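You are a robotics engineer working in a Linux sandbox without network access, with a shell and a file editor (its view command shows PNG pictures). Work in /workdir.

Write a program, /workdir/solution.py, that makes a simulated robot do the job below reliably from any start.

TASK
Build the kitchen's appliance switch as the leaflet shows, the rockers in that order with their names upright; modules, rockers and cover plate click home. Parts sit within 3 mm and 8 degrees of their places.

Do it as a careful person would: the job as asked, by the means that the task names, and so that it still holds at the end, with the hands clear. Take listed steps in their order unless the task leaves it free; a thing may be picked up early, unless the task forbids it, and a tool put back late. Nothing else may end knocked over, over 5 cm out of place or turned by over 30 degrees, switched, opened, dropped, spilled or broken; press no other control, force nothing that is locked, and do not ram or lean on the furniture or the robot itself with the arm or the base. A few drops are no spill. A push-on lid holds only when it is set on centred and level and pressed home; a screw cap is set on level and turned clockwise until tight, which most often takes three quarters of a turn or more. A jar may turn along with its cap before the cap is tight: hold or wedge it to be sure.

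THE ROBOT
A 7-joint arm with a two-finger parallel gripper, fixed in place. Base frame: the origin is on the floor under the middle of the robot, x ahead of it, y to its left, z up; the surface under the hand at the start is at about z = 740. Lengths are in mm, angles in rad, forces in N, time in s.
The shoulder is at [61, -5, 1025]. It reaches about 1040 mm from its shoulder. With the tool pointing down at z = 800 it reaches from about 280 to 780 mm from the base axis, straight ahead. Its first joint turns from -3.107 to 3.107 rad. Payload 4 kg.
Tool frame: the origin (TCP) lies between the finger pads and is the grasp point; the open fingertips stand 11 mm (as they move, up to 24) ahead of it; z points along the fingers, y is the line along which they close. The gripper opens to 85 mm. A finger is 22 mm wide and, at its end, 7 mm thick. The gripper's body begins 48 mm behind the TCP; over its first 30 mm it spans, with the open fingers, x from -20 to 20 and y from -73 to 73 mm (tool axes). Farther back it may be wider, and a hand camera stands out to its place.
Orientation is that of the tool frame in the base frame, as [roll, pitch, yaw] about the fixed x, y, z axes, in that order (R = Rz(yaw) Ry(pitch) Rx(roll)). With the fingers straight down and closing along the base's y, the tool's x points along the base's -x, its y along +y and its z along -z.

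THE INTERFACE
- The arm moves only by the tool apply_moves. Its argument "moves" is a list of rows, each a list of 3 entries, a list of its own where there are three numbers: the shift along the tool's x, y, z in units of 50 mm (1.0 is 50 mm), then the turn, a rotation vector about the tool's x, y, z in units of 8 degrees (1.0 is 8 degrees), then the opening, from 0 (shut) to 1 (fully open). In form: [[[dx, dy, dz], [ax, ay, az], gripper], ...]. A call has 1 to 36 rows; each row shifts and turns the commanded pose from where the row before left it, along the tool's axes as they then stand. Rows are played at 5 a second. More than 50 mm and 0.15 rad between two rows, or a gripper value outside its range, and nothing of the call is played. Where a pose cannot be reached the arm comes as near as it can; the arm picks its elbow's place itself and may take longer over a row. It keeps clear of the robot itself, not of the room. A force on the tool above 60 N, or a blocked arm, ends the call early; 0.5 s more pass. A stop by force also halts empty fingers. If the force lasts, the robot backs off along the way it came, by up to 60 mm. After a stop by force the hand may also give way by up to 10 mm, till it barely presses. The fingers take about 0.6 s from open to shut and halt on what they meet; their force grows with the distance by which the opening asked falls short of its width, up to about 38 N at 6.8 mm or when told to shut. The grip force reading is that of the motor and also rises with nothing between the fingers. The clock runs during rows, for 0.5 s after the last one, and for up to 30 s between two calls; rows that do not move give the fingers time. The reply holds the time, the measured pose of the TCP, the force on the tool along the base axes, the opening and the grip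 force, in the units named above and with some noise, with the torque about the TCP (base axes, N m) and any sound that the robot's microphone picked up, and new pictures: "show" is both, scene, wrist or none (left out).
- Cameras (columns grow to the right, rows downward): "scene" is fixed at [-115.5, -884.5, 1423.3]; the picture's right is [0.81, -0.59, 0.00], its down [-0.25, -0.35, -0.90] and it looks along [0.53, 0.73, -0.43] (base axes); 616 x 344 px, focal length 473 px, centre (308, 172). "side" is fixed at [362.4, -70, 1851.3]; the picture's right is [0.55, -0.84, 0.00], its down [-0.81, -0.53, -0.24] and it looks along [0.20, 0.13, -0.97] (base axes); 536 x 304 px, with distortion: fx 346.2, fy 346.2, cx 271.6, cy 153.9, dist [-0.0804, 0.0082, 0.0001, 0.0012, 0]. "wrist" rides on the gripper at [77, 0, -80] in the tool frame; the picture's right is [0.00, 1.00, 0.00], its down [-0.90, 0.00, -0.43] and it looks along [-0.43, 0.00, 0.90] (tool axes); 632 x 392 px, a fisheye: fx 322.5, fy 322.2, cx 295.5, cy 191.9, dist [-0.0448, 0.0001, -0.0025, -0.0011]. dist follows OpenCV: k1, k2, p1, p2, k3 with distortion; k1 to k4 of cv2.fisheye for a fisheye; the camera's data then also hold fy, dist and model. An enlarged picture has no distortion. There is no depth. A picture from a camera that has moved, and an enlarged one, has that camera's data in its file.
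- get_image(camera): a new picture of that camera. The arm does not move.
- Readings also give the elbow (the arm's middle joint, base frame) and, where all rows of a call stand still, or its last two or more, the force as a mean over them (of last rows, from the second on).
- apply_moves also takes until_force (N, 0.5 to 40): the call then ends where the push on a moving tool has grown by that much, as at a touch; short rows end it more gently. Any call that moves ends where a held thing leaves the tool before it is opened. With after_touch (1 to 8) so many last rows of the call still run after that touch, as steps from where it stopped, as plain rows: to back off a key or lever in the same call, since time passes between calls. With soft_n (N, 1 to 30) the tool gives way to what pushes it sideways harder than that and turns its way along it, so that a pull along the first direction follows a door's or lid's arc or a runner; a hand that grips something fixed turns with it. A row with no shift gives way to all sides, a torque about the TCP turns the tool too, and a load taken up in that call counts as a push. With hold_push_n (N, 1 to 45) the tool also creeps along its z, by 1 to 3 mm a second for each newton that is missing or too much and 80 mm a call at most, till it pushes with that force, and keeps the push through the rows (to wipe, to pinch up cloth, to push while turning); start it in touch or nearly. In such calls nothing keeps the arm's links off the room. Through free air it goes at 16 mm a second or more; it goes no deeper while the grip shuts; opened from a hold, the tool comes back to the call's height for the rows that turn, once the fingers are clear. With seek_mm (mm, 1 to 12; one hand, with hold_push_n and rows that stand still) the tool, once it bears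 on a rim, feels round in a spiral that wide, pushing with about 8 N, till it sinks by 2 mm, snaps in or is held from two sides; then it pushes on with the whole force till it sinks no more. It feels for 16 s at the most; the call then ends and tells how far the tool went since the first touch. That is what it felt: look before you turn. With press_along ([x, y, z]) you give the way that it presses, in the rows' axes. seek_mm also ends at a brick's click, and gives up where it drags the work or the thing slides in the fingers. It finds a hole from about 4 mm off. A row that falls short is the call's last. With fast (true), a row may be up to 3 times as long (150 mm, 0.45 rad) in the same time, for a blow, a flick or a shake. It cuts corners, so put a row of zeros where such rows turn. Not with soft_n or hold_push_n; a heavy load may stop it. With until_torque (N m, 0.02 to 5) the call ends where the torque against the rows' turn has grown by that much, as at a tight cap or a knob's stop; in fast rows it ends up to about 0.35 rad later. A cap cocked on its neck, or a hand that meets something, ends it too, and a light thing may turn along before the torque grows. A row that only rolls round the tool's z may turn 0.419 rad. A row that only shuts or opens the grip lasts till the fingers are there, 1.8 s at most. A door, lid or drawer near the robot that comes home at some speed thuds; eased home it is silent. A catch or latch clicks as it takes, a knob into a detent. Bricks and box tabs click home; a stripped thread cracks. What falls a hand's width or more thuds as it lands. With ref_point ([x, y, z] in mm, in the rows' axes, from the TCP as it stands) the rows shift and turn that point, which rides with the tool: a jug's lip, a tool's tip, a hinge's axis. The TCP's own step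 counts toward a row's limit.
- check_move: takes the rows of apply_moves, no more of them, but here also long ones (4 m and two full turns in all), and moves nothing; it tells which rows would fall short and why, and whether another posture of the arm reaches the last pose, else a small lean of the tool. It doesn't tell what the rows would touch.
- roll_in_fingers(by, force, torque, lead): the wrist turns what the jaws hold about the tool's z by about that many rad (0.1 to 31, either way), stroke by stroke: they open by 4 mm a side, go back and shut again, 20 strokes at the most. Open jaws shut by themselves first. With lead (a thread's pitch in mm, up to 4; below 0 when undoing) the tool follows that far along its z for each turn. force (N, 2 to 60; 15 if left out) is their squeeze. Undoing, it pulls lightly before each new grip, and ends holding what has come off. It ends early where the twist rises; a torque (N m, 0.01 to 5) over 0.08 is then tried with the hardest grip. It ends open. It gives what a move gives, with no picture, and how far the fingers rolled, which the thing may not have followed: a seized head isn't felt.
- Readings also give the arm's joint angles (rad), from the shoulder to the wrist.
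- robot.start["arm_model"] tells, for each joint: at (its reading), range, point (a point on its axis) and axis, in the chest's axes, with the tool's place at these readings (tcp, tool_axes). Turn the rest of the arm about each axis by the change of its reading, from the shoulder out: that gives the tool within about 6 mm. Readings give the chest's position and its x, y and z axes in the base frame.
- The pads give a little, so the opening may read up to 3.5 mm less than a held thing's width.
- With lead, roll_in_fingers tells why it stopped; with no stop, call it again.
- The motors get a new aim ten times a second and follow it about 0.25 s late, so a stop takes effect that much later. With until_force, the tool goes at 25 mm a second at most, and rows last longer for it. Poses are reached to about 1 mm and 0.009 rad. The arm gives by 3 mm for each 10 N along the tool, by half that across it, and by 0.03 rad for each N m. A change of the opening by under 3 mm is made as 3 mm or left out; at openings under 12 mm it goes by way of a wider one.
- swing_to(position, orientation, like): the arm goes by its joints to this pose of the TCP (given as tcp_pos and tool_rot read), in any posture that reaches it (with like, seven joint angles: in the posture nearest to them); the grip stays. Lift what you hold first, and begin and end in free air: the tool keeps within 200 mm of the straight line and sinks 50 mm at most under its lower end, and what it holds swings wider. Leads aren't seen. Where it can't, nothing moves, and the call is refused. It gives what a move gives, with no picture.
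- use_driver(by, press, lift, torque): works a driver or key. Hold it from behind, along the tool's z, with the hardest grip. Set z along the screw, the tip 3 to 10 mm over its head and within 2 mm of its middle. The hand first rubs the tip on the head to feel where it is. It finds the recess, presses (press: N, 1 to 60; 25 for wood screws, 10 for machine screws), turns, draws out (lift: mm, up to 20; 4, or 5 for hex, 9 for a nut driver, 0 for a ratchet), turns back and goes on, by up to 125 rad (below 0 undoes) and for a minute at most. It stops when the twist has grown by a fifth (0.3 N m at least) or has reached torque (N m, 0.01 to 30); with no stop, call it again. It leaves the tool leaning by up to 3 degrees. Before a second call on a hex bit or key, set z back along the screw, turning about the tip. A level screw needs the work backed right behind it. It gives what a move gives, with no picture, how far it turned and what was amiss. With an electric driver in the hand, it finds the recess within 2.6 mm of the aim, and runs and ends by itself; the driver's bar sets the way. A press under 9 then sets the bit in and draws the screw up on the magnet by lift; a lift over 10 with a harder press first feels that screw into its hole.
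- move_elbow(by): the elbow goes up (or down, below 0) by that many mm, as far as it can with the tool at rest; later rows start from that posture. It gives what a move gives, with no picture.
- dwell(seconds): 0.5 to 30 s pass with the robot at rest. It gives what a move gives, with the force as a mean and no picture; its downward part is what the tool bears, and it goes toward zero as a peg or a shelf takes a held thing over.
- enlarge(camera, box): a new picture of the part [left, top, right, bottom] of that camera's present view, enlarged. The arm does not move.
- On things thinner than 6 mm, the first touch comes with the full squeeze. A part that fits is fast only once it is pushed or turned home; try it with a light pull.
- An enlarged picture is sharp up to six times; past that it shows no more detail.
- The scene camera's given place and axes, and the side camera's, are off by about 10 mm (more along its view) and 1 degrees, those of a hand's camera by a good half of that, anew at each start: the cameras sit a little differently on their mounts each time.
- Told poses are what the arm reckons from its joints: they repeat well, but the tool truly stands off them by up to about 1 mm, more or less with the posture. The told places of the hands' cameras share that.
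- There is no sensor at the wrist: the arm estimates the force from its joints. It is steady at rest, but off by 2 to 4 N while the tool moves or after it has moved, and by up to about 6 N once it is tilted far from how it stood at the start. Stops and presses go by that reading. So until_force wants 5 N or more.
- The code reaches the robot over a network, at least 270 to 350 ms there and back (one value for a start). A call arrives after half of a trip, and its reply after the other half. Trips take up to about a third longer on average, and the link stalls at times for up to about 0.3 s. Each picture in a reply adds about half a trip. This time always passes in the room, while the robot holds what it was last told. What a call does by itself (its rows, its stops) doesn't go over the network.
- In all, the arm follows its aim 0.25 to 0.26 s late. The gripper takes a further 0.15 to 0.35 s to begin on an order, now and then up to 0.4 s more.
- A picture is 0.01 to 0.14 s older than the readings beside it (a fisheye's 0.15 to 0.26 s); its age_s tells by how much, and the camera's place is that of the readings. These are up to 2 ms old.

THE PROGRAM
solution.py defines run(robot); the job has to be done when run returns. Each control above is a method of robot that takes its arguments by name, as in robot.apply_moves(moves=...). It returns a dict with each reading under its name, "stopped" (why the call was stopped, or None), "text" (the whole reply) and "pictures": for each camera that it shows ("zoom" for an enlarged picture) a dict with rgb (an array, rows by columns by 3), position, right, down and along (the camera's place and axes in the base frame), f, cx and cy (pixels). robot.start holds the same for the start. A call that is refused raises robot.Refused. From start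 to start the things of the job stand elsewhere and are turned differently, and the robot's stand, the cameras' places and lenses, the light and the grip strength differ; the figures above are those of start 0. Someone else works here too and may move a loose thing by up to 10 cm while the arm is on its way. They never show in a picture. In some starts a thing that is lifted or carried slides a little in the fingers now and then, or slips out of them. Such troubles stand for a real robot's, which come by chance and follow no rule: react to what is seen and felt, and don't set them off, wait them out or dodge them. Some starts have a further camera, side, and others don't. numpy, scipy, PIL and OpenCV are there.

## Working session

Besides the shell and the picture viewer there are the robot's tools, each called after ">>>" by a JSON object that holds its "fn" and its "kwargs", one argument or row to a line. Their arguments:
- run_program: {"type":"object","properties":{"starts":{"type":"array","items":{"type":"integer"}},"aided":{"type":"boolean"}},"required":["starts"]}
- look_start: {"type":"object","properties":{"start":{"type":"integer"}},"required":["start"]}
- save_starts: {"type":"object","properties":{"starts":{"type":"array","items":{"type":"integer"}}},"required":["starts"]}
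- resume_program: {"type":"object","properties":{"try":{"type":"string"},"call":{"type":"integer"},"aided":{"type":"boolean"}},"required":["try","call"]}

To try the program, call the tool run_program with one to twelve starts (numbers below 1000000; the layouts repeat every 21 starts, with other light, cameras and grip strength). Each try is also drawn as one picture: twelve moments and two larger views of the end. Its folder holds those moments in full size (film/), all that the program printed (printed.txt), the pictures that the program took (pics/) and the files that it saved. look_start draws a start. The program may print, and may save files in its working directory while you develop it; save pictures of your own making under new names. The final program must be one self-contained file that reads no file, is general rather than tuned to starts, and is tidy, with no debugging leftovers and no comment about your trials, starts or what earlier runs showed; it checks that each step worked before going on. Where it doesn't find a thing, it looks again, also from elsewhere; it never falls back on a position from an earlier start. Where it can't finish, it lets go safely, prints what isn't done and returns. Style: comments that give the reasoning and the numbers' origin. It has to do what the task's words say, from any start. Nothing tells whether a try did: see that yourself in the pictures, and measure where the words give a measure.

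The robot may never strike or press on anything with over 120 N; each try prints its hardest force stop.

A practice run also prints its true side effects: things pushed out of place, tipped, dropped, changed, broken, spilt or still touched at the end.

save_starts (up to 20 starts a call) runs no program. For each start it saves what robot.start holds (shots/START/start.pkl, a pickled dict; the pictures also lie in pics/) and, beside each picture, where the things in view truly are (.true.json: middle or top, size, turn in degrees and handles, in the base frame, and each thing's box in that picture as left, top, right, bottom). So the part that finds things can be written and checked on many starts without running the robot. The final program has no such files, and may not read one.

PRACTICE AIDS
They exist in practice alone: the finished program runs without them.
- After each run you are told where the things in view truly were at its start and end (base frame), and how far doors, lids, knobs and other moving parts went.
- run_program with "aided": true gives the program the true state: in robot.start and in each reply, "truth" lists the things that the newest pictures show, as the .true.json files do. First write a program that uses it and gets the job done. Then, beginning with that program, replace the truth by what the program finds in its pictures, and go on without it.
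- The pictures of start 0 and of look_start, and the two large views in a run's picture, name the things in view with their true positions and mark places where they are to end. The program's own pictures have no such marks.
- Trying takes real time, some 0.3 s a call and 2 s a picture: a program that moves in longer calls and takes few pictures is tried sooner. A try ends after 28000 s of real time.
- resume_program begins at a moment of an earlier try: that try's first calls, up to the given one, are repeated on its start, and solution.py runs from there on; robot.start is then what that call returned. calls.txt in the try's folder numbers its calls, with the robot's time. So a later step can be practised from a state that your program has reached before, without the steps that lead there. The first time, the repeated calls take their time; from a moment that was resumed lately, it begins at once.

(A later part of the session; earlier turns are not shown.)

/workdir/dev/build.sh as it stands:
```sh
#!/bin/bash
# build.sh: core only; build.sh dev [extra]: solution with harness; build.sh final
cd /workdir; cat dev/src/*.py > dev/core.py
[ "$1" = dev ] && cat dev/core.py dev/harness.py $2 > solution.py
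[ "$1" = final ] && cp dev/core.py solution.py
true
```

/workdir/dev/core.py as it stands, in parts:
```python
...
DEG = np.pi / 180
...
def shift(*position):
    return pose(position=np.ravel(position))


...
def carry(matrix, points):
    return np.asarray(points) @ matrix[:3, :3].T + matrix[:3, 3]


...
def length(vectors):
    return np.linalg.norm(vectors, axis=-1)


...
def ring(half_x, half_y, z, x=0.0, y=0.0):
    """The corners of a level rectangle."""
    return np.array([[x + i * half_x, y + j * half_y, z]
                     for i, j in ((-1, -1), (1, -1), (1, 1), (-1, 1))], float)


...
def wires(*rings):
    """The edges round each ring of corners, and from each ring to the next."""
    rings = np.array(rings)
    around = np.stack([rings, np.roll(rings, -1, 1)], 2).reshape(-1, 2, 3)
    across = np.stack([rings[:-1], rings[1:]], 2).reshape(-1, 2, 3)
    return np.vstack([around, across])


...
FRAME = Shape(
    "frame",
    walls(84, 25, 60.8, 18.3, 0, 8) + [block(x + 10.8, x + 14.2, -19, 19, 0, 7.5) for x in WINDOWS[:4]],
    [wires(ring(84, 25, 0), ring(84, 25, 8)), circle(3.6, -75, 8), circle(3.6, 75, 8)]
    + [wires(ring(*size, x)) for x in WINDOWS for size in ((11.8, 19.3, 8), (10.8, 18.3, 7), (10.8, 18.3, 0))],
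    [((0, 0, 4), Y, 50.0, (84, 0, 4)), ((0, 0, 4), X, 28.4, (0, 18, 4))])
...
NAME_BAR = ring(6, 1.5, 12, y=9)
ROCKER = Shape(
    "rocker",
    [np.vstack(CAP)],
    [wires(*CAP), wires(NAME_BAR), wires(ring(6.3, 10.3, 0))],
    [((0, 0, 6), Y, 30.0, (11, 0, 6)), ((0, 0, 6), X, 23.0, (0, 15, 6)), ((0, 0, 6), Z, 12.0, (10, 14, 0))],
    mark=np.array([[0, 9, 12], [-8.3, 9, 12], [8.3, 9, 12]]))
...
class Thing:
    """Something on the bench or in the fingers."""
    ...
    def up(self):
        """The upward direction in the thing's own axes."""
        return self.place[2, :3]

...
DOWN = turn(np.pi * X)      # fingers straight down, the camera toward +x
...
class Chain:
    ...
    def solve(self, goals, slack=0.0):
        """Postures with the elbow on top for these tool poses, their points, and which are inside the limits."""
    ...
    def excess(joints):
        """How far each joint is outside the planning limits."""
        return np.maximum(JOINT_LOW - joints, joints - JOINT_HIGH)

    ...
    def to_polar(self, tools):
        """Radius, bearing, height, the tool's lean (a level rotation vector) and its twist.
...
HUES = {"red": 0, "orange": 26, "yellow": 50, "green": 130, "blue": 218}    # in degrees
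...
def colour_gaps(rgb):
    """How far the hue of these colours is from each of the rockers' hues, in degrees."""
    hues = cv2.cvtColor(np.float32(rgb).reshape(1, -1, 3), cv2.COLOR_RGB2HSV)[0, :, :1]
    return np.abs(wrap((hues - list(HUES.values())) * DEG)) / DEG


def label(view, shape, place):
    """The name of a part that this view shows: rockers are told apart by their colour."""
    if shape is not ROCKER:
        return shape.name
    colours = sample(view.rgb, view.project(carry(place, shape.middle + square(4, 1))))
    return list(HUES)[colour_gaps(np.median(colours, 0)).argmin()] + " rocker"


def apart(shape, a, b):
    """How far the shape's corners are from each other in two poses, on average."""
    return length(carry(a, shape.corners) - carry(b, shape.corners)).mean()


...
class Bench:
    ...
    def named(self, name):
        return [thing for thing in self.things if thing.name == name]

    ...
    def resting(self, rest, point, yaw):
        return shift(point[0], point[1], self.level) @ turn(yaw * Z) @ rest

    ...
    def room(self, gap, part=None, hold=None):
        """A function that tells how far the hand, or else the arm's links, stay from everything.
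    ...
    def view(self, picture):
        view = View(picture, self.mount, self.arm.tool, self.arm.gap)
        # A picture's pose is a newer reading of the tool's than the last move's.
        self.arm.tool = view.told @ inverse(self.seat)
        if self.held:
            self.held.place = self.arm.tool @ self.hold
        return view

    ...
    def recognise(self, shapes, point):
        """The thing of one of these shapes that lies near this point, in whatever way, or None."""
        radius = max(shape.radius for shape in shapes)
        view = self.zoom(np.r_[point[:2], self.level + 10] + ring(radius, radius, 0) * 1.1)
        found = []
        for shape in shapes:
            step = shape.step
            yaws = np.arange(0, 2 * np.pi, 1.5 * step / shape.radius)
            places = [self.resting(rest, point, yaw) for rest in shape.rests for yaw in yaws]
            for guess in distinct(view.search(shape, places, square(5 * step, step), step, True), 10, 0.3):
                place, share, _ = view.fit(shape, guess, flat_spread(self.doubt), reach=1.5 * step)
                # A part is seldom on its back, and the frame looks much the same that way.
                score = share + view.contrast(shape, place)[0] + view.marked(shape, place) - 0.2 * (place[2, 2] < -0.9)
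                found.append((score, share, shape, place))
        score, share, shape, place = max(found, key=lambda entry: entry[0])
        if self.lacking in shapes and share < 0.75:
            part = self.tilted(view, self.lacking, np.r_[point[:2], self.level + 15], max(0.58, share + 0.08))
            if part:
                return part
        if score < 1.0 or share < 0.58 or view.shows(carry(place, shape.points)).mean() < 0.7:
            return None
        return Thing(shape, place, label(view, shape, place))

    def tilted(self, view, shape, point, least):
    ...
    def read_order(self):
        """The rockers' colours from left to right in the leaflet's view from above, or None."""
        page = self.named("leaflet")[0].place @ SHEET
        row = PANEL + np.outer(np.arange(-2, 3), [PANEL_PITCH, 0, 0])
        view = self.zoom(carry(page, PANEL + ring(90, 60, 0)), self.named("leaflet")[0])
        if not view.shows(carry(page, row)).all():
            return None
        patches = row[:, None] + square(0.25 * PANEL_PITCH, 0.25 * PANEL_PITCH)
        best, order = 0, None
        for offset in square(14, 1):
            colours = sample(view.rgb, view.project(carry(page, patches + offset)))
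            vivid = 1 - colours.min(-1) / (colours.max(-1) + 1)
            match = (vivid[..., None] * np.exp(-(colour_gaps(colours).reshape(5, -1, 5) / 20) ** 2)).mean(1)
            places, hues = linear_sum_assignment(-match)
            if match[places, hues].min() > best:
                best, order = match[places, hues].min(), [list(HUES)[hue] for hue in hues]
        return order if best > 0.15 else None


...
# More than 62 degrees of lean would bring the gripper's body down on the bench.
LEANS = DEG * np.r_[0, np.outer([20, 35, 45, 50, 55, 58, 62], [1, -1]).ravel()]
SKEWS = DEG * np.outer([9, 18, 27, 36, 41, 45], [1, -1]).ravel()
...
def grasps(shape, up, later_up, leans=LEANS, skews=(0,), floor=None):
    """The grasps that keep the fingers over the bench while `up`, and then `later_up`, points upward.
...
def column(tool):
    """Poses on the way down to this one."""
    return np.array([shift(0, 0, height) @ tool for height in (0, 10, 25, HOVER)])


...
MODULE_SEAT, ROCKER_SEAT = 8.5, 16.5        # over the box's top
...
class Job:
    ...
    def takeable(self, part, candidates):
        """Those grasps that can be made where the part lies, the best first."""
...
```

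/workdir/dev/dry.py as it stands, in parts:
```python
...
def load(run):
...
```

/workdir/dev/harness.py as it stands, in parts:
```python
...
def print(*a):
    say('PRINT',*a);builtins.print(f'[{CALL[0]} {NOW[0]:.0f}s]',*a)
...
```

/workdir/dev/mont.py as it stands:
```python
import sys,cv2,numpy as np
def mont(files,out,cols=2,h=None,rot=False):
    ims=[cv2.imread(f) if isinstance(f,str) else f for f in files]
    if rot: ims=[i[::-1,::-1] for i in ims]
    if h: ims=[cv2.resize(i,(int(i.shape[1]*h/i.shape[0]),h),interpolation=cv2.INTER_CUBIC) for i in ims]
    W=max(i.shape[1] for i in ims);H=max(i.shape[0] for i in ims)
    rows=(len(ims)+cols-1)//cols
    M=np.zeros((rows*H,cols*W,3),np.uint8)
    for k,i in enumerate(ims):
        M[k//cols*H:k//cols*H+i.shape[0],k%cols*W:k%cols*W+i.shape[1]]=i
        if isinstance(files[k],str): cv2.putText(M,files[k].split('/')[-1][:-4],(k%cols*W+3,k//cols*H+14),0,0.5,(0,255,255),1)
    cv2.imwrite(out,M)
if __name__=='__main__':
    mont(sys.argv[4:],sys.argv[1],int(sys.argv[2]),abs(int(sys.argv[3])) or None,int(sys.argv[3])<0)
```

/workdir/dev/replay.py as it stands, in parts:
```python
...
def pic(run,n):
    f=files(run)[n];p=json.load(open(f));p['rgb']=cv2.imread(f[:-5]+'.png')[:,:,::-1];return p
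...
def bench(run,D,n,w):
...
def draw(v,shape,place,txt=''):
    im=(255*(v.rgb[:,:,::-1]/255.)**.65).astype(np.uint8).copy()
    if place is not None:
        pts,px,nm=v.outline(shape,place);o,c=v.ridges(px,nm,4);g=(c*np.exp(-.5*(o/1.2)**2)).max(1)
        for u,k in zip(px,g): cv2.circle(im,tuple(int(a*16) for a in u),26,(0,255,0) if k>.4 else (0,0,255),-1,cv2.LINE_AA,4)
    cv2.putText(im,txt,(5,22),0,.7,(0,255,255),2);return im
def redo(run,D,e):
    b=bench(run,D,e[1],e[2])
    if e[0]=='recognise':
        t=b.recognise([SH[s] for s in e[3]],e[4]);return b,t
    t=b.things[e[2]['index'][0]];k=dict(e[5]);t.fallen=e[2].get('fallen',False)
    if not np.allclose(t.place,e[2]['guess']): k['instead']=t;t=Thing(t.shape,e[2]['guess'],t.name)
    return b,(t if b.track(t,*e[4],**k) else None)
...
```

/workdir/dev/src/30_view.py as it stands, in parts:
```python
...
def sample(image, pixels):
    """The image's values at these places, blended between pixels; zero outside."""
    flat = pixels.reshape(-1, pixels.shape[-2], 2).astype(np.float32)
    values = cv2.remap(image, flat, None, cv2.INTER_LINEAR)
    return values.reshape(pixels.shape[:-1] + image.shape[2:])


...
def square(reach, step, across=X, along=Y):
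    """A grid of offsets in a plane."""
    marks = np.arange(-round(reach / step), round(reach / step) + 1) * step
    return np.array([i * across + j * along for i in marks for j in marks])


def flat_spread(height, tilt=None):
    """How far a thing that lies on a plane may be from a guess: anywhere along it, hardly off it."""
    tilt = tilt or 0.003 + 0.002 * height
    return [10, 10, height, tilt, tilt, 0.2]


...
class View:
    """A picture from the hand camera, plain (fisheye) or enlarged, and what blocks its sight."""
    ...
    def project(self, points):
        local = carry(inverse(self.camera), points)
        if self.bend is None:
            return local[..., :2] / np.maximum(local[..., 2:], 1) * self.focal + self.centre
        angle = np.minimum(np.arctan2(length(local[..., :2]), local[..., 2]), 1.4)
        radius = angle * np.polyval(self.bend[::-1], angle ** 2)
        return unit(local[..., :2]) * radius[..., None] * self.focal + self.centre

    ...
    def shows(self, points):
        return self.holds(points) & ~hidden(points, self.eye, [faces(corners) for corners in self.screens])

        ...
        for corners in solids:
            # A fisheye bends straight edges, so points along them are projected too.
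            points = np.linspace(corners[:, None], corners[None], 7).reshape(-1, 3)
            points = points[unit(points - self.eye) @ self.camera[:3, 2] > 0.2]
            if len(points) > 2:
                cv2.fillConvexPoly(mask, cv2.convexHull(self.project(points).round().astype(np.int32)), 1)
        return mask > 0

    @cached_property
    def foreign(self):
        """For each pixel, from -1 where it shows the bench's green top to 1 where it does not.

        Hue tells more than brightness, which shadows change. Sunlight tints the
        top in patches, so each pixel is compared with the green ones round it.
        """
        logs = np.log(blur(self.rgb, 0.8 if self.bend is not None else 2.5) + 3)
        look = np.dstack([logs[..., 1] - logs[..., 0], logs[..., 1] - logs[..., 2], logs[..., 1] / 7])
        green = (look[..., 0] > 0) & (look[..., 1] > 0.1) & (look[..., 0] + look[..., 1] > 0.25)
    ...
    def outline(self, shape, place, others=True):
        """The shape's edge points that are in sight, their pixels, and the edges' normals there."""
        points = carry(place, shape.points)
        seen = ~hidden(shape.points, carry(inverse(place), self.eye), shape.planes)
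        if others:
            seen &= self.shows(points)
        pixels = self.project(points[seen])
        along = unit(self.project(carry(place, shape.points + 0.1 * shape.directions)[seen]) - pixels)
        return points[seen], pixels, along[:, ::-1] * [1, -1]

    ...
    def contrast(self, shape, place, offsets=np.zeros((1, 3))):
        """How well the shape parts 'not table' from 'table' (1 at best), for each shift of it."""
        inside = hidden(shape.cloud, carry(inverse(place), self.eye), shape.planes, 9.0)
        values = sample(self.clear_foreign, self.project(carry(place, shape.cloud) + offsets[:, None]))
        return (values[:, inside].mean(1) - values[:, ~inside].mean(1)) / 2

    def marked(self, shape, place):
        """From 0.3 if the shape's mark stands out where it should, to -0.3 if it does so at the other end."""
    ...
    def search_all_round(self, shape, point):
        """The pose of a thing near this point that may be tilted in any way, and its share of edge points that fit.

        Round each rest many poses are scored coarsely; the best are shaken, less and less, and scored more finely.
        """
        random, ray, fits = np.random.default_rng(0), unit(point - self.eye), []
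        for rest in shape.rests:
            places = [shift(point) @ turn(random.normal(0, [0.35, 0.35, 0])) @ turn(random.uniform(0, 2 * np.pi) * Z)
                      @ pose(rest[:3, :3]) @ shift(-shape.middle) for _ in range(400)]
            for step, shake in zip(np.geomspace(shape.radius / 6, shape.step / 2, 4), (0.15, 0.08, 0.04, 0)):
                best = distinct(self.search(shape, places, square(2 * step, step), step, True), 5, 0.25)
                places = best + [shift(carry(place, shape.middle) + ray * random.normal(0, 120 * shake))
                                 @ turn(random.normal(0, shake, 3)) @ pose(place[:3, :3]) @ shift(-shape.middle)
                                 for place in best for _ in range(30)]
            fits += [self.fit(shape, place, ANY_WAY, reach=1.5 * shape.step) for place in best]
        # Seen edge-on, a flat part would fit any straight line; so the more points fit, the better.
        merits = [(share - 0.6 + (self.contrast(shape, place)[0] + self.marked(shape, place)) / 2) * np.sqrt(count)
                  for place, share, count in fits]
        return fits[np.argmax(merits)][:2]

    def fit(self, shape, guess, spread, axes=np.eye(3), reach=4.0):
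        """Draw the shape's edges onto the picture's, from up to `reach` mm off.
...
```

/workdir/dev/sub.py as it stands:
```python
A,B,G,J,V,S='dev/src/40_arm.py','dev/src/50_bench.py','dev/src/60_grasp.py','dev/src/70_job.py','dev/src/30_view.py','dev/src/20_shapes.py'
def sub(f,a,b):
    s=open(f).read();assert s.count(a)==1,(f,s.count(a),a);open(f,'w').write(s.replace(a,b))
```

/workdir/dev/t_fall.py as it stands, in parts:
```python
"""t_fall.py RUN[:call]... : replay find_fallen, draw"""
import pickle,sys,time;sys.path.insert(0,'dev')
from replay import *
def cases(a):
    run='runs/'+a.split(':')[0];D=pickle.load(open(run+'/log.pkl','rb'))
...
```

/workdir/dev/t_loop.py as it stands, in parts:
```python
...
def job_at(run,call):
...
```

```bash
cd /workdir && cat /tmp/t.py; cat dev/replay.py; cat dev/t_loop.py; cat dev/log.py; ls runs | tail -30; ls runs/015_start2/pics | tail -30
```

```text
import pickle,sys,time;sys.path.insert(0,'dev')
from replay import *
import t_fall
ims=[]
def show(b,t,txt,t0): ims.append(draw(b.last,t and t.shape,t and t.place,txt));print(txt,t and (t.name,t.place[:3,3].round(),t.up.round(2),t.fallen),round(time.time()-t0,1))
for a in ('015_start26:75','015_start2:61:313:405'):
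    for run,D,e in t_fall.cases(a):
        b,(v0,v1)=t_fall.setup(run,D,e);t0=time.time();b.find_fallen(SH[e[3]],v0,v1);show(b,b.things[-1] if b.things[-1].fallen else None,str(e[1]),t0)
run='runs/015_start2';D=pickle.load(open(run+'/log.pkl','rb'))
for e in D['log']:
    if e[0]=='recognise' and e[1] in(58,221,632,634): t0=time.time();b,t=redo(run,D,e);show(b,t,str(e[1]),t0)
mont(ims,'dev/a.png',4,330)
"""Offline replay of logged recognise/track calls."""
import pickle,sys,json,glob;sys.path.insert(0,'dev')
from core import *
from mont import mont
SH={s.name:s for s in (BOX,FRAME,MODULE,ROCKER,COVER,LEAFLET)}
import functools
@functools.cache
def files(run):
    calls=[e[1] for e in pickle.load(open(run+'/log.pkl','rb'))['log'] if e[0]=='call' and e[2] in('enlarge','get_image')]
    fs=sorted((f for f in glob.glob(f'{run}/pics/*.json') if '/000_' not in f),key=lambda f:int(f.split('/')[-1].split('_')[0]))
    return dict(zip(calls[::-1],fs[::-1]))
def pic(run,n):
    f=files(run)[n];p=json.load(open(f));p['rgb']=cv2.imread(f[:-5]+'.png')[:,:,::-1];return p
class R:
    def __init__(s,run,D,n): s.start=dict(D['start'],pictures=dict(wrist=pic_start(run)));s.run,s.n=run,n
    def enlarge(s,**k): return dict(pictures=dict(zoom=pic(s.run,s.n)))
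    def get_image(s,**k): return dict(pictures=dict(wrist=pic(s.run,s.n)))
def pic_start(run):
    p=json.load(open(f'{run}/pics/000_wrist.json'));p['rgb']=cv2.imread(f'{run}/pics/000_wrist.png')[:,:,::-1];return p
def bench(run,D,n,w):
    r=R(run,D,n);a=Arm(r);b=Bench(r,a);a.gap=w['gap'];a.tool=w['tool'];b.level,b.mount,b.doubt=w['level'],w['mount'],w['doubt']
    for sh,name,place,loose in w['things']:
        t=Thing(SH[sh],place,name);t.loose=loose;b.things.append(t)
    for sh,off in w.get('built',[]): b.things[0].shape=b.things[0].shape.joined(SH[sh],off)
    b.lacking=SH.get(w.get('lacking'))
    if w['held'] is not None: b.held,b.hold=b.things[w['held']],w['hold']
    z=b.zoom
    def zoom(*x,**k): b.last=z(*x,**k);return b.last
    b.zoom=zoom
    return b
def draw(v,shape,place,txt=''):
    im=(255*(v.rgb[:,:,::-1]/255.)**.65).astype(np.uint8).copy()
    if place is not None:
        pts,px,nm=v.outline(shape,place);o,c=v.ridges(px,nm,4);g=(c*np.exp(-.5*(o/1.2)**2)).max(1)
        for u,k in zip(px,g): cv2.circle(im,tuple(int(a*16) for a in u),26,(0,255,0) if k>.4 else (0,0,255),-1,cv2.LINE_AA,4)
    cv2.putText(im,txt,(5,22),0,.7,(0,255,255),2);return im
def redo(run,D,e):
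    b=bench(run,D,e[1],e[2])
    if e[0]=='recognise':
        t=b.recognise([SH[s] for s in e[3]],e[4]);return b,t
    t=b.things[e[2]['index'][0]];k=dict(e[5]);t.fallen=e[2].get('fallen',False)
    if not np.allclose(t.place,e[2]['guess']): k['instead']=t;t=Thing(t.shape,e[2]['guess'],t.name)
    return b,(t if b.track(t,*e[4],**k) else None)
if __name__=='__main__':
    run='runs/'+sys.argv[1];D=pickle.load(open(run+'/log.pkl','rb'));want=[int(a) for a in sys.argv[2:]];ims=[]
    for e in D['log']:
        if e[0] in('recognise','track') and e[1] in want:
            b,t=redo(run,D,e);ims.append(draw(b.last,t and t.shape,t and t.place,f'{e[1]} {t and t.name}'))
            print(e[1],e[0],t and (t.name,t.place[:3,3].round(1),t.up.round(2)))
    mont(ims,'dev/a.png',3 if len(ims)<7 else 4,632 if len(ims)<4 else 460)
import sys;sys.path.insert(0,'dev')
from dry import *
from replay import pic_start
def job_at(run,call):
    D=pickle.load(open(f'runs/{run}/log.pkl','rb'));st=dict(D['start'],pictures=dict(wrist=pic_start('runs/'+run)))
    w=[(e[3] if e[0]=='scan' else e[2]) for e in D['log'] if e[0] in('scan','track') and e[1]>call][0]
    rep=[e[4] for e in D['log'] if e[0]=='call' and e[1]<=call and 'joint angles' in e[4]][-1]
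    r=Fake(dict(st));j=Job(r);b=j.bench;j.arm.note(rep);j.arm.aim=j.arm.tool;r.q=j.arm.joints;r.T=j.arm.tool
    for sh,name,place,loose in w['things']:
        t=Thing(SH[sh],place,name);t.loose=loose;b.things.append(t)
    for sh,off in w['built']: b.things[0].shape=b.things[0].shape.joined(SH[sh],off)
    b.level,b.doubt,b.bare=w['level'],1,D['bare'];j.box=b.things[0];j.anchor=j.box.place
    j.seats={'module':[shift(-50,0,MODULE_SEAT),shift(-50,0,MODULE_SEAT)@HALF_TURN]}
    return j
if __name__=='__main__':
    j=job_at('011_start4',79);b=j.bench;arm=j.arm
    part=[t for t in b.things if t.name=='module'][0];print(part.place[:3,3],arm.joints)
    for g in j.takeable(part,grasps(part.shape,part.up,Z)):
        tool=part.place@g.tool;q=j.chain.solve(tool[None])[0][0]
        rt=arm.route(arm.joints,arm.aim,shift(0,0,HOVER)@tool,b.room(g.opening))
        lifted=shift(0,0,LIFT)@tool;jt=j.chain.solve(lifted[None])[0][0]
        pk=j.parking(part,inverse(g.tool),g.opening,part.shape.rests[0],jt,lifted)
        print(round(g.cost,2),g.width,g.opening,j.chain.to_polar(tool[None])[0].round(2),q.round(2),bool(rt),pk is not None)
"""log.py RUN from to : compact log"""
import sys,re
a,b=int(sys.argv[2]),int(sys.argv[3])
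for l in open(f'runs/{sys.argv[1]}/dev.txt'):
    m=re.match(r'\[ *(\d+) +([\d.]+)\]\s+(.*)',l)
    if m and a<=int(m[1])<=b:
        t=m[3].replace('apply_moves','mv').replace("'",'').replace(', ',',').replace('np.float64','');t=re.sub(r'stopped in row (\d+): the force on the tool changed.*?( q|$)',r'TOUCH\1\2',t);t=re.sub(r' q *$','',t)
        if len(sys.argv)<5 or re.search(sys.argv[4],t): print(m[1],m[2].split('.')[0],t[:175])
009_start10
009_start11
009_start2
009_start3
009_start4
009_start5
009_start6
009_start7
009_start8
009_start9
010_start0
010_start1
011_start1
011_start2
011_start3
011_start4
012_start26
012_start28
012_start4
012_start6
013_start10
013_start11
013_start12
013_start27
013_start8
013_start9
014_start2
014_start26
015_start2
015_start26
674_zoom.json
674_zoom.png
676_wrist.json
676_wrist.png
677_zoom.json
677_zoom.png
687_wrist.json
687_wrist.png
688_zoom.json
688_zoom.png
689_wrist.json
689_wrist.png
690_zoom.json
690_zoom.png
692_wrist.json
692_wrist.png
693_zoom.json
693_zoom.png
694_zoom.json
694_zoom.png
695_wrist.json
695_wrist.png
696_zoom.json
696_zoom.png
698_wrist.json
698_wrist.png
699_zoom.json
699_zoom.png
700_zoom.json
700_zoom.png
```

```bash
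cd /workdir && python dev/log.py 015_start2 590 700 'recog|tilted|fallen|PRINT|reloc|DROP|>|track' | cut -c1-200
```

```text
593 1176 track module True moved [0.32,-1.6,-0.32] [-0.3,0.0,0.6] 0.83 0.41
593 1176 > take [module]
596 1181 scan 9 -> 9 0.2
597 1181 track module True moved [0.14,0.46,-0.63] [0.1,0.5,-0.2] 0.78 0.43
601 1190 > set_in []
603 1194 track module True moved [0.12,-0.08,1.35] [-0.1,0.2,0.4] 0.84 0.19
609 1205 > press [module]
615 1218 > mount [red rocker]
617 1221 scan 8 -> 8 0.18
618 1221 > take [red rocker]
620 1225 scan 8 -> 8 0.18
621 1225 track red rocker True moved [-2.74,1.11,0.35] [-0.0,-0.0,0.3] 0.95 0.41
629 1244 DROP red rocker [-16.9,-21.1,22.0]
629 1244 PRINT Trying again: test drop of red rocker.
629 1244 > recover []
632 1245 tilted rocker [570.0,-530.0,755.0] [569.3,-530.4,753.0,-179.4,-0.7,-41.1] 0.92 4.09
632 1245 recognise [rocker] [570.0,-530.0] -> red rocker [569.3,-530.4,753.0,-179.4,-0.7,-41.1] None 5.49
632 1245 scan 7 -> 8 5.68
632 1245 relocation red rocker None 1.6
632 1245 PRINT Trying again: no red rocker can be reached.
632 1245 > recover []
634 1245 recognise [rocker] [570.0,-530.0] -> None None 0.91 1.33
634 1245 scan 7 -> 7 1.51
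637 1260 tilted rocker [570.0,-530.0,755.0] [569.2,-529.5,753.4,176.8,-1.1,-41.7] 0.86 4.05
637 1260 recognise [rocker] [570.0,-530.0] -> red rocker [569.2,-529.5,753.4,176.8,-1.1,-41.7] None 5.4
637 1260 scan 7 -> 8 5.58
638 1260 relocation red rocker None 1.6
638 1260 PRINT Trying again: no red rocker can be reached.
638 1260 > recover []
640 1260 recognise [rocker] [570.0,-530.0] -> None None 0.87 1.34
640 1260 scan 7 -> 7 1.52
643 1272 tilted rocker [570.0,-530.0,755.0] [569.2,-529.6,753.2,176.3,-1.1,-41.8] 0.87 4.09
643 1272 recognise [module,rocker] [570.0,-530.0] -> red rocker [569.2,-529.6,753.2,176.3,-1.1,-41.8] None 6.99
643 1272 scan 7 -> 8 7.18
644 1272 relocation red rocker None 1.58
644 1272 PRINT Trying again: no red rocker can be reached.
644 1272 PRINT stopped
```

```bash
cd /workdir && cat > /tmp/u.py <<'E'
import pickle,sys,time;sys.path.insert(0,'dev')
from replay import *
run='runs/015_start2';D=pickle.load(open(run+'/log.pkl','rb'));ims=[]
for e in D['log']:
    if e[0]=='recognise' and e[1] in(632,634,637,640):
        b=bench(run,D,e[1],e[2]);b.lacking=None
        t=b.recognise([ROCKER],e[4]);v=b.last
        P=b.resting(ROCKER.rests[1],[569.3,-530.4],0)
        best=None
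        for yaw in np.arange(0,360,10):
            P=b.resting(ROCKER.rests[1],[569.3,-530.4],yaw*DEG)
            p,s,c=v.fit(ROCKER,P,flat_spread(1),reach=3)
            if best is None or s>best[1]: best=(p,s,c)
        p,s,c=best
        print(e[1],t,s,c,v.contrast(ROCKER,p),v.marked(ROCKER,p),v.shows(carry(p,ROCKER.points)).mean(),p[:3,3].round(1))
        ims.append(draw(v,ROCKER,p,str(e[1])));ims.append(draw(v,ROCKER,None,str(e[1])))
mont(ims[:4]+ims[4:6],'dev/a.png',3,420)
E
python /tmp/u.py
```

```text
632 None 0.9058428228225076 130 [0.8586414] 0.0 1.0 [ 569.4 -530.4  752.7]
634 None 0.9081070538736769 130 [0.8539581] 0.0 1.0 [ 569.4 -530.4  752.7]
637 None 0.8603426497300112 130 [0.8248911] 0.0 1.0 [ 569.2 -529.7  752.8]
640 None 0.8673414076600269 130 [0.8220736] 0.0 1.0 [ 569.2 -529.6  752.8]
```

View /workdir/dev/a.png

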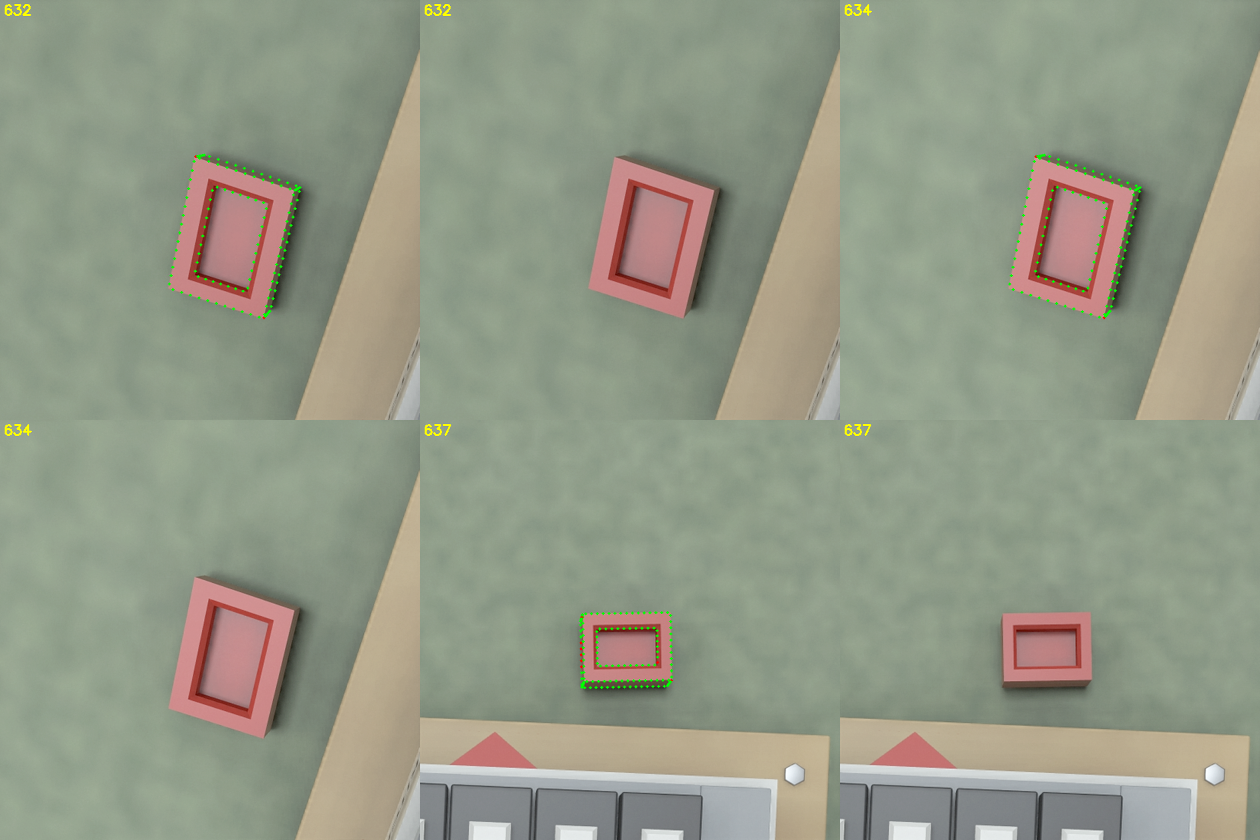

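```bash
cd /workdir && cat dev/dry.py && cat > /tmp/u.py <<'E'
import sys;sys.path.insert(0,'dev')
from t_loop import *
j=job_at('015_start2',631);b=j.bench;arm=j.arm
j.seats['red rocker']=[shift(-50,0,ROCKER_SEAT)]
print([(t.name,t.place[:3,3].round().tolist()) for t in b.things], j.chain.hub)
part=b.named('red rocker')[0];print(part.up,j.chain.to_polar(part.place[None]@DOWN)[0].round(2))
for rest in part.shape.rests:
    c=grasps(part.shape,part.rest[2,:3],rest[2,:3]);t=j.takeable(part,c)
    print(rest[2,:3].round(1),len(c),len(t))
    if rest is part.rest:
        for g in c[:60]:
            if g.opening-g.width<10: continue
            tools=column(part.place@g.tool);room=b.room(g.opening);q,sk,met=j.chain.solve(tools)
            print('  ',g.width,round(np.degrees(np.arccos(-tools[0][2,2]))),room(tools,None).round(),met,room(None,sk).round(),j.chain.excess(q).max(0).argmax(),j.chain.excess(q).max().round(2))
E
python /tmp/u.py
```

```text
"""Kinematic dry run of the job on a known world."""
import pickle,sys,time;sys.path.insert(0,'dev')
import core
from core import *
from replay import SH
class Fake:
    def __init__(s,start):
        s.start=start;s.ch=Chain(start);s.q=np.array(start['joint angles']);s.T=s.ch.forward(s.q[None])[0][0];s.gap=85;s.t=0;s.width=None;s.elbows=0;s.worst=0
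        start['tcp_pos']=s.T[:3,3].tolist();start['tool_rot']=Rotation.from_matrix(s.T[:3,:3]).as_euler('xyz').tolist()
    def reply(s,**k):
        T=s.ch.forward(s.q[None])[0][0]
        return dict({'tcp_pos':T[:3,3],'tool_rot':Rotation.from_matrix(T[:3,:3]).as_euler('xyz'),'joint angles':s.q,'finger_gap':s.gap,'ft_force':[0,0,0],'stopped':None},**k)
    def apply_moves(s,moves,**k):
        assert 0<len(moves)<=36
        for d,a,g in moves:
            assert length(np.array(d))<=1 and length(np.array(a))*8*DEG<=.15,(d,a)
            for i in range(2):
                s.q=s.ch.approach(s.q[None],(s.T@nudge(np.r_[np.array(d)*50,np.array(a)*8*DEG]*(i+1)/2))[None],4)[0][0]
            s.T=s.T@nudge(np.r_[np.array(d)*50,np.array(a)*8*DEG]);s.gap=max(g*85,s.width or 0)
        s.t+=.2*len(moves)+.85
        return s.reply(heard='snap' if 'hold_push_n' in k else '')
    def move_elbow(s,by):
        s.elbows+=1;s.t+=2.5;s.q=s.ch.solve(s.T[None])[0][0];return s.reply()
    Refused=KeyError
    def swing_to(s,position,orientation,like): s.q=np.array(like);s.T=s.ch.forward(s.q[None])[0][0];s.elbows+=100;return s.reply()
class V:
    def __init__(s,t): s.t=t
    def marked(s,*a): return 1
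def dry(start,things,verbose=False):
    r=Fake(start);j=Job(r);b=j.bench;b.things=things;b.doubt=1;j.box=b.named('box')[0];ev=[]
    c=carry(inverse(j.box.place),np.insert(CELLS,2,740,-1));b.bare=(np.abs(c[...,0])<600)&(c[...,1]<390)&(c[...,1]>-330)
    b.scan=lambda *a:None;b.track=lambda t,*a,**k:V(t);j.anchor=j.box.place;j.locate_box=lambda:None;j.check=lambda o:[];core.label=lambda v,*a:v.t.name
    j.find_box_and_leaflet=j.calibrate=lambda:j.look_at(j.box.middle,400);j.read_leaflet=lambda:list(HUES);j.survey=lambda *a:None;b.zoom=lambda *a:1
    take,let_go=j.take,j.let_go
    def t2(part,g):
        lean=np.degrees(np.arccos(np.clip(-(part.place@g.tool)[2,2],-1,1)));sk=abs(np.degrees(g.skew))
        if lean>2 or abs(g.tool[1,1])<.9: ev.append(f"{part.name[:3]}@{length(part.middle[:2]-j.chain.hub[:2]):.0f}:{lean:.0f}"+(f"s{sk:.0f}" if sk>1 else '')+('xyz'[np.abs(g.tool[:3,1]).argmax()] if abs(g.tool[1,1])<.9 else ''))
        r.width=g.width;take(part,g)
    def l2(h): r.width=None;let_go(h)
    j.take,j.let_go=t2,l2
    core.print=lambda *a:ev.append('!'+' '.join(a))
    t=time.time()
    try: j.build(['frame','modules','rockers','cover']);res='ok'
    except Trouble as e: res='FAIL '+str(e)
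    ev=[e for i,e in enumerate(ev) if i==0 or e!=ev[i-1]]
    return f'{res} sim {r.t:.0f} cpu {time.time()-t:.0f} elbow {r.elbows} '+' '.join(ev)
def load(run):
    from replay import pic_start
    D=pickle.load(open(run+'/log.pkl','rb'));st=dict(D['start'],pictures=dict(wrist=pic_start(run)))
    th=[]
    for sh,name,place,loose in D['world']['things']:
        if sh=='frame' and place[2,2]<0: place=place@shift(0,0,8)@turn(np.pi*X)
        th.append(Thing(SH[sh],place,name))
    n=int(run.split('start')[1])%21
    for sh,name,x,y,yaw in {4:[('cover','cover',440,58,18)],7:[('cover','cover',424,-77,-117)],10:[('rocker','yellow rocker',370,-168,141)]}.get(n,[]):
        if not any(t.name==name for t in th): th.append(Thing(SH[sh],shift(x,y,740)@turn(yaw*DEG*Z),name))
    for t in th: t.place=shift(0,0,740-D['world']['level'])@t.place
    return st,th
RUNS=['007_start0','007_start1']+[f'009_start{i}' for i in range(2,12)]
if __name__=='__main__':
    for a in sys.argv[1:] or RUNS: print(a[9:],dry(*load('runs/'+a)),flush=True)
[('box', [545.0, -445.0, 792.0]), ('leaflet', [383.0, -358.0, 739.0]), ('cover', [754.0, -447.0, 741.0]), ('yellow rocker', [646.0, -331.0, 741.0]), ('blue rocker', [612.0, -275.0, 742.0]), ('green rocker', [694.0, -28.0, 741.0]), ('orange rocker', [431.0, -326.0, 740.0]), ('red rocker', [569.0, -530.0, 753.0])] [60.    -0.112  0.   ]
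[ 0.0120887  -0.00970428 -0.99987984] [735.26  -0.81 753.02  -2.16   2.26  -1.7 ]
[0. 0. 1.] 0 0
[ 0.  0. -1.] 120 0
   30.0 1 [ 6.  7. 16. 31.] [False False False False] [ -6.  -7. -16.  -6.] 3 0.27
   30.0 1 [ 6.  7. 16. 31.] [False False False False] [ -6.  -6. -15.  -1.] 6 0.4
   30.0 21 [ 0.  7. 11. 25.] [ True  True  True  True] [50. 41. 49. 42.] 5 -0.37
   30.0 21 [-6.  4. 11. 25.] [False False False False] [50. 41. 49. 42.] 6 0.35
   30.0 19 [ 7.  7. 17. 34.] [False False False False] [-53. -49. -43. -30.] 3 0.42
   30.0 19 [ 7.  7. 17. 34.] [False False False False] [-53. -49. -43. -30.] 3 0.42
   30.0 36 [-17.  -9.   3.  19.] [False False False False] [49. 39. 36. 39.] 5 0.16
   30.0 36 [-9. -1.  3. 19.] [False False False False] [49. 39. 36. 39.] 6 0.33
   30.0 34 [ 7.  7. 17. 33.] [False False False False] [-54. -51. -46. -34.] 3 0.42
   30.0 34 [ 7.  7. 17. 33.] [False False False False] [-54. -51. -46. -34.] 3 0.42
   30.0 46 [-25. -21. -10.  14.] [False False False False] [45. 37. 36. 39.] 5 0.5
   30.0 46 [-21. -11.  -3.   8.] [False False False False] [45. 37. 36. 39.] 5 0.5
   30.0 44 [ 7.  7. 17. 34.] [False False False False] [-55. -52. -47. -37.] 5 0.45
   30.0 44 [ 7.  7. 17. 34.] [False False False False] [-55. -52. -47. -37.] 5 0.45
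   30.0 51 [-26. -21. -17.  11.] [False False False False] [31. 41. 44. 41.] 5 0.68
   30.0 51 [-26. -18.  -6.   5.] [False False False False] [31. 41. 44. 41.] 5 0.68
   30.0 49 [ 1.  7. 17. 34.] [False False False False] [-55. -52. -48. -38.] 5 0.48
   30.0 49 [ 7.  7. 17. 34.] [False False False False] [-55. -52. -48. -38.] 5 0.48
   30.0 56 [-31. -24. -18.   5.] [False False False False] [21. 25. 34. 43.] 5 0.85
   30.0 56 [-31. -24. -11.   5.] [False False False False] [21. 25. 34. 43.] 5 0.85
   30.0 54 [-11.  -1.  14.  34.] [False False False False] [-55. -53. -48. -38.] 5 0.49
   30.0 54 [ 7.  7. 17. 34.] [False False False False] [-55. -53. -48. -38.] 5 0.49
   30.0 59 [-35. -27. -20.  -1.] [False False False False] [ 7. 12. 19. 37.] 5 0.94
   30.0 59 [-35. -27. -15.   4.] [False False False False] [ 6. 11. 19. 36.] 5 0.94
   30.0 57 [-18.  -8.   7.  34.] [False False False False] [-55. -53. -49. -39.] 5 0.5
   30.0 57 [ 7.  7. 17. 34.] [False False False False] [-55. -53. -49. -39.] 5 0.5
   30.0 63 [-38. -32. -21. -10.] [False False False False] [-13.  -8.  -1.  17.] 5 1.06
   30.0 63 [-38. -32. -21.   3.] [False False False False] [-13.  -8.  -1.  17.] 5 1.06
   30.0 61 [-28. -18.  -3.  32.] [False False False False] [-55. -53. -49. -39.] 5 0.52
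   30.0 61 [ 3.  7. 17. 34.] [False False False False] [-55. -53. -49. -39.] 5 0.52
[-1.  0.  0.] 24 0
[1. 0. 0.] 24 0
[ 0. -1.  0.] 24 0
[0. 1. 0.] 24 0
```

```bash
cd /workdir && cat > dev/t_sat.py <<'E'
import pickle,sys,glob;sys.path.insert(0,'dev')
from replay import *
out=[]
for run in sorted(glob.glob('runs/01[2-9]_*')):
    D=pickle.load(open(run+'/log.pkl','rb'))
    for e in D['log']:
        if e[0]=='recognise' and e[5] and e[5][0]=='rocker' or e[0]=='track' and e[3]=='rocker' and e[6] is not None:
            P=e[5][2] if e[0]=='recognise' else e[6]
            w=e[2];v=View(pic(run,e[1]),w['mount'],w['tool'],w['gap'])
            c=np.median(sample(v.rgb,v.project(carry(P,ROCKER.middle+square(4,1)))),0)
            g=colour_gaps(c)[0];out.append((list(HUES)[g.argmin()],round(1-c.min()/(c.max()+1),2),round(g.min()),c.round().tolist(),run[5:],e[1],e[0][:3],P[2,2].round(1)))
for n in HUES:
    o=[x for x in out if x[0]==n];print(n,len(o))
    for x in sorted(o,key=lambda x:x[1])[:4]: print('  ',*x[1:])
    print('  gap',*sorted(o,key=lambda x:-x[2])[0][1:])
E
python dev/t_sat.py
```

```text
red 41
   0.29 0 [93.0, 66.0, 66.0] 013_start8 381 tra 1.0
   0.31 2 [96.0, 68.0, 67.0] 013_start11 414 tra 1.0
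   0.36 0 [74.0, 47.0, 48.0] 012_start28 344 tra 1.0
   0.36 2 [110.0, 72.0, 71.0] 013_start12 372 tra 1.0
  gap 0.45 7 [117.0, 71.0, 65.0] 013_start9 333 tra 1.0
orange 38
   0.4 9 [93.0, 67.0, 57.0] 013_start11 435 tra 1.0
   0.4 12 [88.0, 62.0, 53.0] 013_start8 401 tra 1.0
   0.46 10 [89.0, 60.0, 49.0] 013_start10 360 tra 1.0
   0.48 10 [70.0, 56.0, 37.0] 013_start10 421 tra 1.0
  gap 0.4 12 [88.0, 62.0, 53.0] 013_start8 401 tra 1.0
yellow 40
   0.2 35 [44.0, 47.0, 39.0] 013_start10 400 tra 1.0
   0.39 10 [97.0, 85.0, 60.0] 012_start26 371 tra 1.0
   0.55 3 [189.0, 167.0, 86.0] 012_start28 45 rec 1.0
   0.58 8 [99.0, 81.0, 42.0] 013_start9 429 tra 1.0
  gap 0.2 35 [44.0, 47.0, 39.0] 013_start10 400 tra 1.0
green 62
   0.13 8 [57.0, 64.0, 57.0] 012_start26 350 tra 1.0
   0.17 1 [35.0, 41.0, 36.0] 012_start28 431 tra 1.0
   0.21 16 [61.0, 74.0, 59.0] 013_start12 451 tra 1.0
   0.24 29 [62.0, 73.0, 57.0] 013_start27 457 tra 1.0
  gap 0.59 38 [13.0, 19.0, 8.0] 012_start4 479 tra 1.0
blue 62
   0.03 21 [120.0, 122.0, 123.0] 015_start26 62 rec -0.0
   0.03 18 [115.0, 117.0, 118.0] 015_start26 64 rec -0.0
   0.18 20 [41.0, 41.0, 49.0] 013_start10 380 tra 1.0
   0.2 16 [38.0, 39.0, 47.0] 012_start4 443 tra 1.0
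  gap 0.03 21 [120.0, 122.0, 123.0] 015_start26 62 rec -0.0
```

```bash
cd /workdir && sed -i "s/or e\[0\]=='track' and e\[3\]=='rocker' and e\[6\] is not None:/or e[0]=='track' and e[3]=='rocker' and e[6] is not None and e[2]['held'] is None:/" dev/t_sat.py && python dev/t_sat.py
```

```text
red 29
   0.4 1 [160.0, 96.0, 97.0] 015_start2 632 rec -1.0
   0.43 0 [158.0, 91.0, 91.0] 015_start2 637 rec -1.0
   0.43 0 [166.0, 96.0, 96.0] 015_start2 643 rec -1.0
   0.47 1 [163.0, 88.0, 86.0] 012_start28 32 rec 1.0
  gap 0.57 6 [145.0, 71.0, 63.0] 013_start9 33 rec 1.0
orange 26
   0.62 5 [118.0, 71.0, 45.0] 012_start28 380 tra 1.0
   0.65 4 [164.0, 97.0, 58.0] 012_start6 48 rec 1.0
   0.67 3 [226.0, 133.0, 75.0] 015_start26 26 rec 1.0
   0.68 2 [234.0, 138.0, 75.0] 012_start26 26 rec 1.0
  gap 0.71 6 [118.0, 63.0, 35.0] 013_start10 354 tra 1.0
yellow 29
   0.55 3 [189.0, 167.0, 86.0] 012_start28 45 rec 1.0
   0.59 2 [225.0, 199.0, 92.0] 013_start11 532 rec 1.0
   0.59 3 [251.0, 219.0, 103.0] 013_start8 40 rec 1.0
   0.64 4 [126.0, 107.0, 45.0] 012_start28 446 tra 1.0
  gap 0.72 9 [112.0, 87.0, 32.0] 013_start10 415 tra 1.0
green 39
   0.34 8 [72.0, 108.0, 73.0] 015_start26 98 tra 1.0
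   0.34 6 [77.0, 115.0, 80.0] 015_start26 175 rec 1.0
   0.35 8 [66.0, 102.0, 68.0] 015_start26 93 tra 1.0
   0.37 7 [69.0, 108.0, 71.0] 012_start26 29 rec 1.0
  gap 0.41 24 [38.0, 55.0, 33.0] 013_start10 394 tra 1.0
blue 40
   0.03 21 [120.0, 122.0, 123.0] 015_start26 62 rec -0.0
   0.03 18 [115.0, 117.0, 118.0] 015_start26 64 rec -0.0
   0.39 8 [67.0, 77.0, 109.0] 013_start10 374 tra 1.0
   0.41 6 [76.0, 89.0, 127.0] 013_start27 415 tra 1.0
  gap 0.03 21 [120.0, 122.0, 123.0] 015_start26 62 rec -0.0
```

```bash
cd /workdir && cat > /tmp/e.py <<'E'
import sys;sys.path.insert(0,'dev')
from sub import *
sub(S,"wires(NAME_BAR), wires(ring(6.3, 10.3, 0))],","wires(NAME_BAR), wires(ring(6.3, 10.3, 0)), wires(ring(7.3, 11.3, 0))],")
sub(B,'''def label(view, shape, place):
    """The name of a part that this view shows: rockers are told apart by their colour."""
    if shape is not ROCKER:
        return shape.name
    colours = sample(view.rgb, view.project(carry(place, shape.middle + square(4, 1))))
    return list(HUES)[colour_gaps(np.median(colours, 0)).argmin()] + " rocker"
''','''def vividness(rgb):
    """A rocker's colour has 0.35 or more of it, and grey has hardly any."""
    return 1 - rgb.min(-1) / (rgb.max(-1) + 1)


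def label(view, shape, place):
    """The name of a part that this view shows, or None: rockers are told apart by their colour."""
    if shape is not ROCKER:
        return shape.name
    colour = np.median(sample(view.rgb, view.project(carry(place, shape.middle + square(4, 1)))), 0)
    return list(HUES)[colour_gaps(colour).argmin()] + " rocker" if vividness(colour) > 0.2 else None
''')
sub(B,'''            vivid = 1 - colours.min(-1) / (colours.max(-1) + 1)
            match = (vivid[..., None] * np.exp(-(colour_gaps(colours).reshape(5, -1, 5) / 20) ** 2)).mean(1)
''','''            likeness = np.exp(-(colour_gaps(colours).reshape(5, -1, 5) / 20) ** 2)
            match = (vividness(colours)[..., None] * likeness).mean(1)
''')
sub(B,'''                # A part is seldom on its back, and the frame looks much the same that way.
                score = share + view.contrast(shape, place)[0] + view.marked(shape, place) - 0.2 * (place[2, 2] < -0.9)
                found.append((score, share, shape, place))
''','''                found.append((share + view.contrast(shape, place)[0] + view.favour(shape, place), share, shape, place))
''')
sub(B,'''        if score < 1.0 or share < 0.58 or view.shows(carry(place, shape.points)).mean() < 0.7:
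            return None
        return Thing(shape, place, label(view, shape, place))
''','''        name = label(view, shape, place)
        if not name or score < 1.0 or share < 0.58 or view.shows(carry(place, shape.points)).mean() < 0.7:
            return None
        return Thing(shape, place, name)
''')
sub(B,'''        points = carry(place, shape.points)
        if (share < least or view.contrast(shape, place)[0] < 0.3 or view.shows(points).mean() < 0.7
                or points[:, 2].min() < self.level - 10):
            return None
        return Thing(shape, place, label(view, shape, place), fallen=True)
''','''        points, name = carry(place, shape.points), label(view, shape, place)
        if (not name or share < least or view.contrast(shape, place)[0] < 0.3 or view.shows(points).mean() < 0.7
                or points[:, 2].min() < self.level - 10):
            return None
        return Thing(shape, place, name, fallen=True)
''')
sub(V,'''    @cached_property
    def clear_foreign''','''    def favour(self, shape, place):
        """What decides between poses that fit alike: the mark, and that the flat frame seldom turns on its back."""
        return self.marked(shape, place) / 2 - 0.2 * (shape is FRAME and place[2, 2] < 0)

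    @cached_property
    def clear_foreign''')
sub(V,'''(share - 0.6 + (self.contrast(shape, place)[0] + self.marked(shape, place)) / 2) * np.sqrt(count)''','''(share - 0.6 + self.contrast(shape, place)[0] / 2 + self.favour(shape, place)) * np.sqrt(count)''')
sub(G,"np.outer([20, 35, 45, 50, 55, 58, 62], [1, -1])","np.outer([10, 18, 26, 35, 45, 50, 55, 58, 62], [1, -1])")
E
python /tmp/e.py && dev/build.sh dev && cat > dev/t_rec.py <<'E'
"""Replay all recognise calls; print those whose result changed."""
import pickle,sys,glob;sys.path.insert(0,'dev')
from replay import *
n=0
for run in sorted(glob.glob('runs/'+sys.argv[1]))[int(sys.argv[2])::2]:
    D=pickle.load(open(run+'/log.pkl','rb'))
    for e in D['log']:
        if e[0]=='recognise':
            b,t=redo(run,D,e);o=e[5];n+=1
            if bool(t)!=bool(o) or t and (t.name!=o[1] or length(t.middle-carry(o[2],t.shape.middle))>2 or t.up@o[2][2,:3]<.95 or t.shape.mark is not None and apart(t.shape,t.place,o[2])>3):
                print(run[5:],e[1],o and (o[1],o[2][:3,3].round().tolist(),o[2][2,:3].round(1).tolist()),'->',t and (t.name,t.place[:3,3].round().tolist(),t.up.round(1).tolist(),t.fallen),flush=True)
print(n)
E
export OMP_NUM_THREADS=1; (timeout 560 python dev/t_rec.py '01[2-5]_*' 0 > /tmp/r0.txt 2>&1 & timeout 560 python dev/t_rec.py '01[2-5]_*' 1 > /tmp/r1.txt 2>&1; wait); cat /tmp/r0.txt /tmp/r1.txt
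```

```text
015_start2 58 None -> ('frame', [619.0, -475.0, 747.0], [-0.0, -0.2, 1.0], True)
015_start2 64 None -> ('frame', [619.0, -475.0, 746.0], [-0.0, -0.2, 1.0], True)
015_start2 69 ('frame', [622.0, -477.0, 754.0], [0.0, -0.2, -1.0]) -> ('frame', [621.0, -475.0, 748.0], [-0.0, -0.2, 1.0], True)
015_start2 632 ('red rocker', [569.0, -530.0, 753.0], [0.0, -0.0, -1.0]) -> ('red rocker', [569.0, -530.0, 753.0], [-0.0, 0.0, -1.0], False)
015_start2 634 None -> ('red rocker', [569.0, -530.0, 753.0], [0.0, -0.0, -1.0], False)
015_start2 637 ('red rocker', [569.0, -529.0, 753.0], [0.0, 0.1, -1.0]) -> ('red rocker', [569.0, -530.0, 754.0], [-0.0, -0.0, -1.0], False)
015_start2 640 None -> ('red rocker', [569.0, -529.0, 754.0], [-0.0, -0.0, -1.0], False)
151
015_start26 62 ('blue rocker', [567.0, 180.0, 755.0], [0.0, 1.0, -0.0]) -> None
015_start26 64 ('blue rocker', [536.0, 172.0, 755.0], [0.0, -1.0, -0.0]) -> None
142
```

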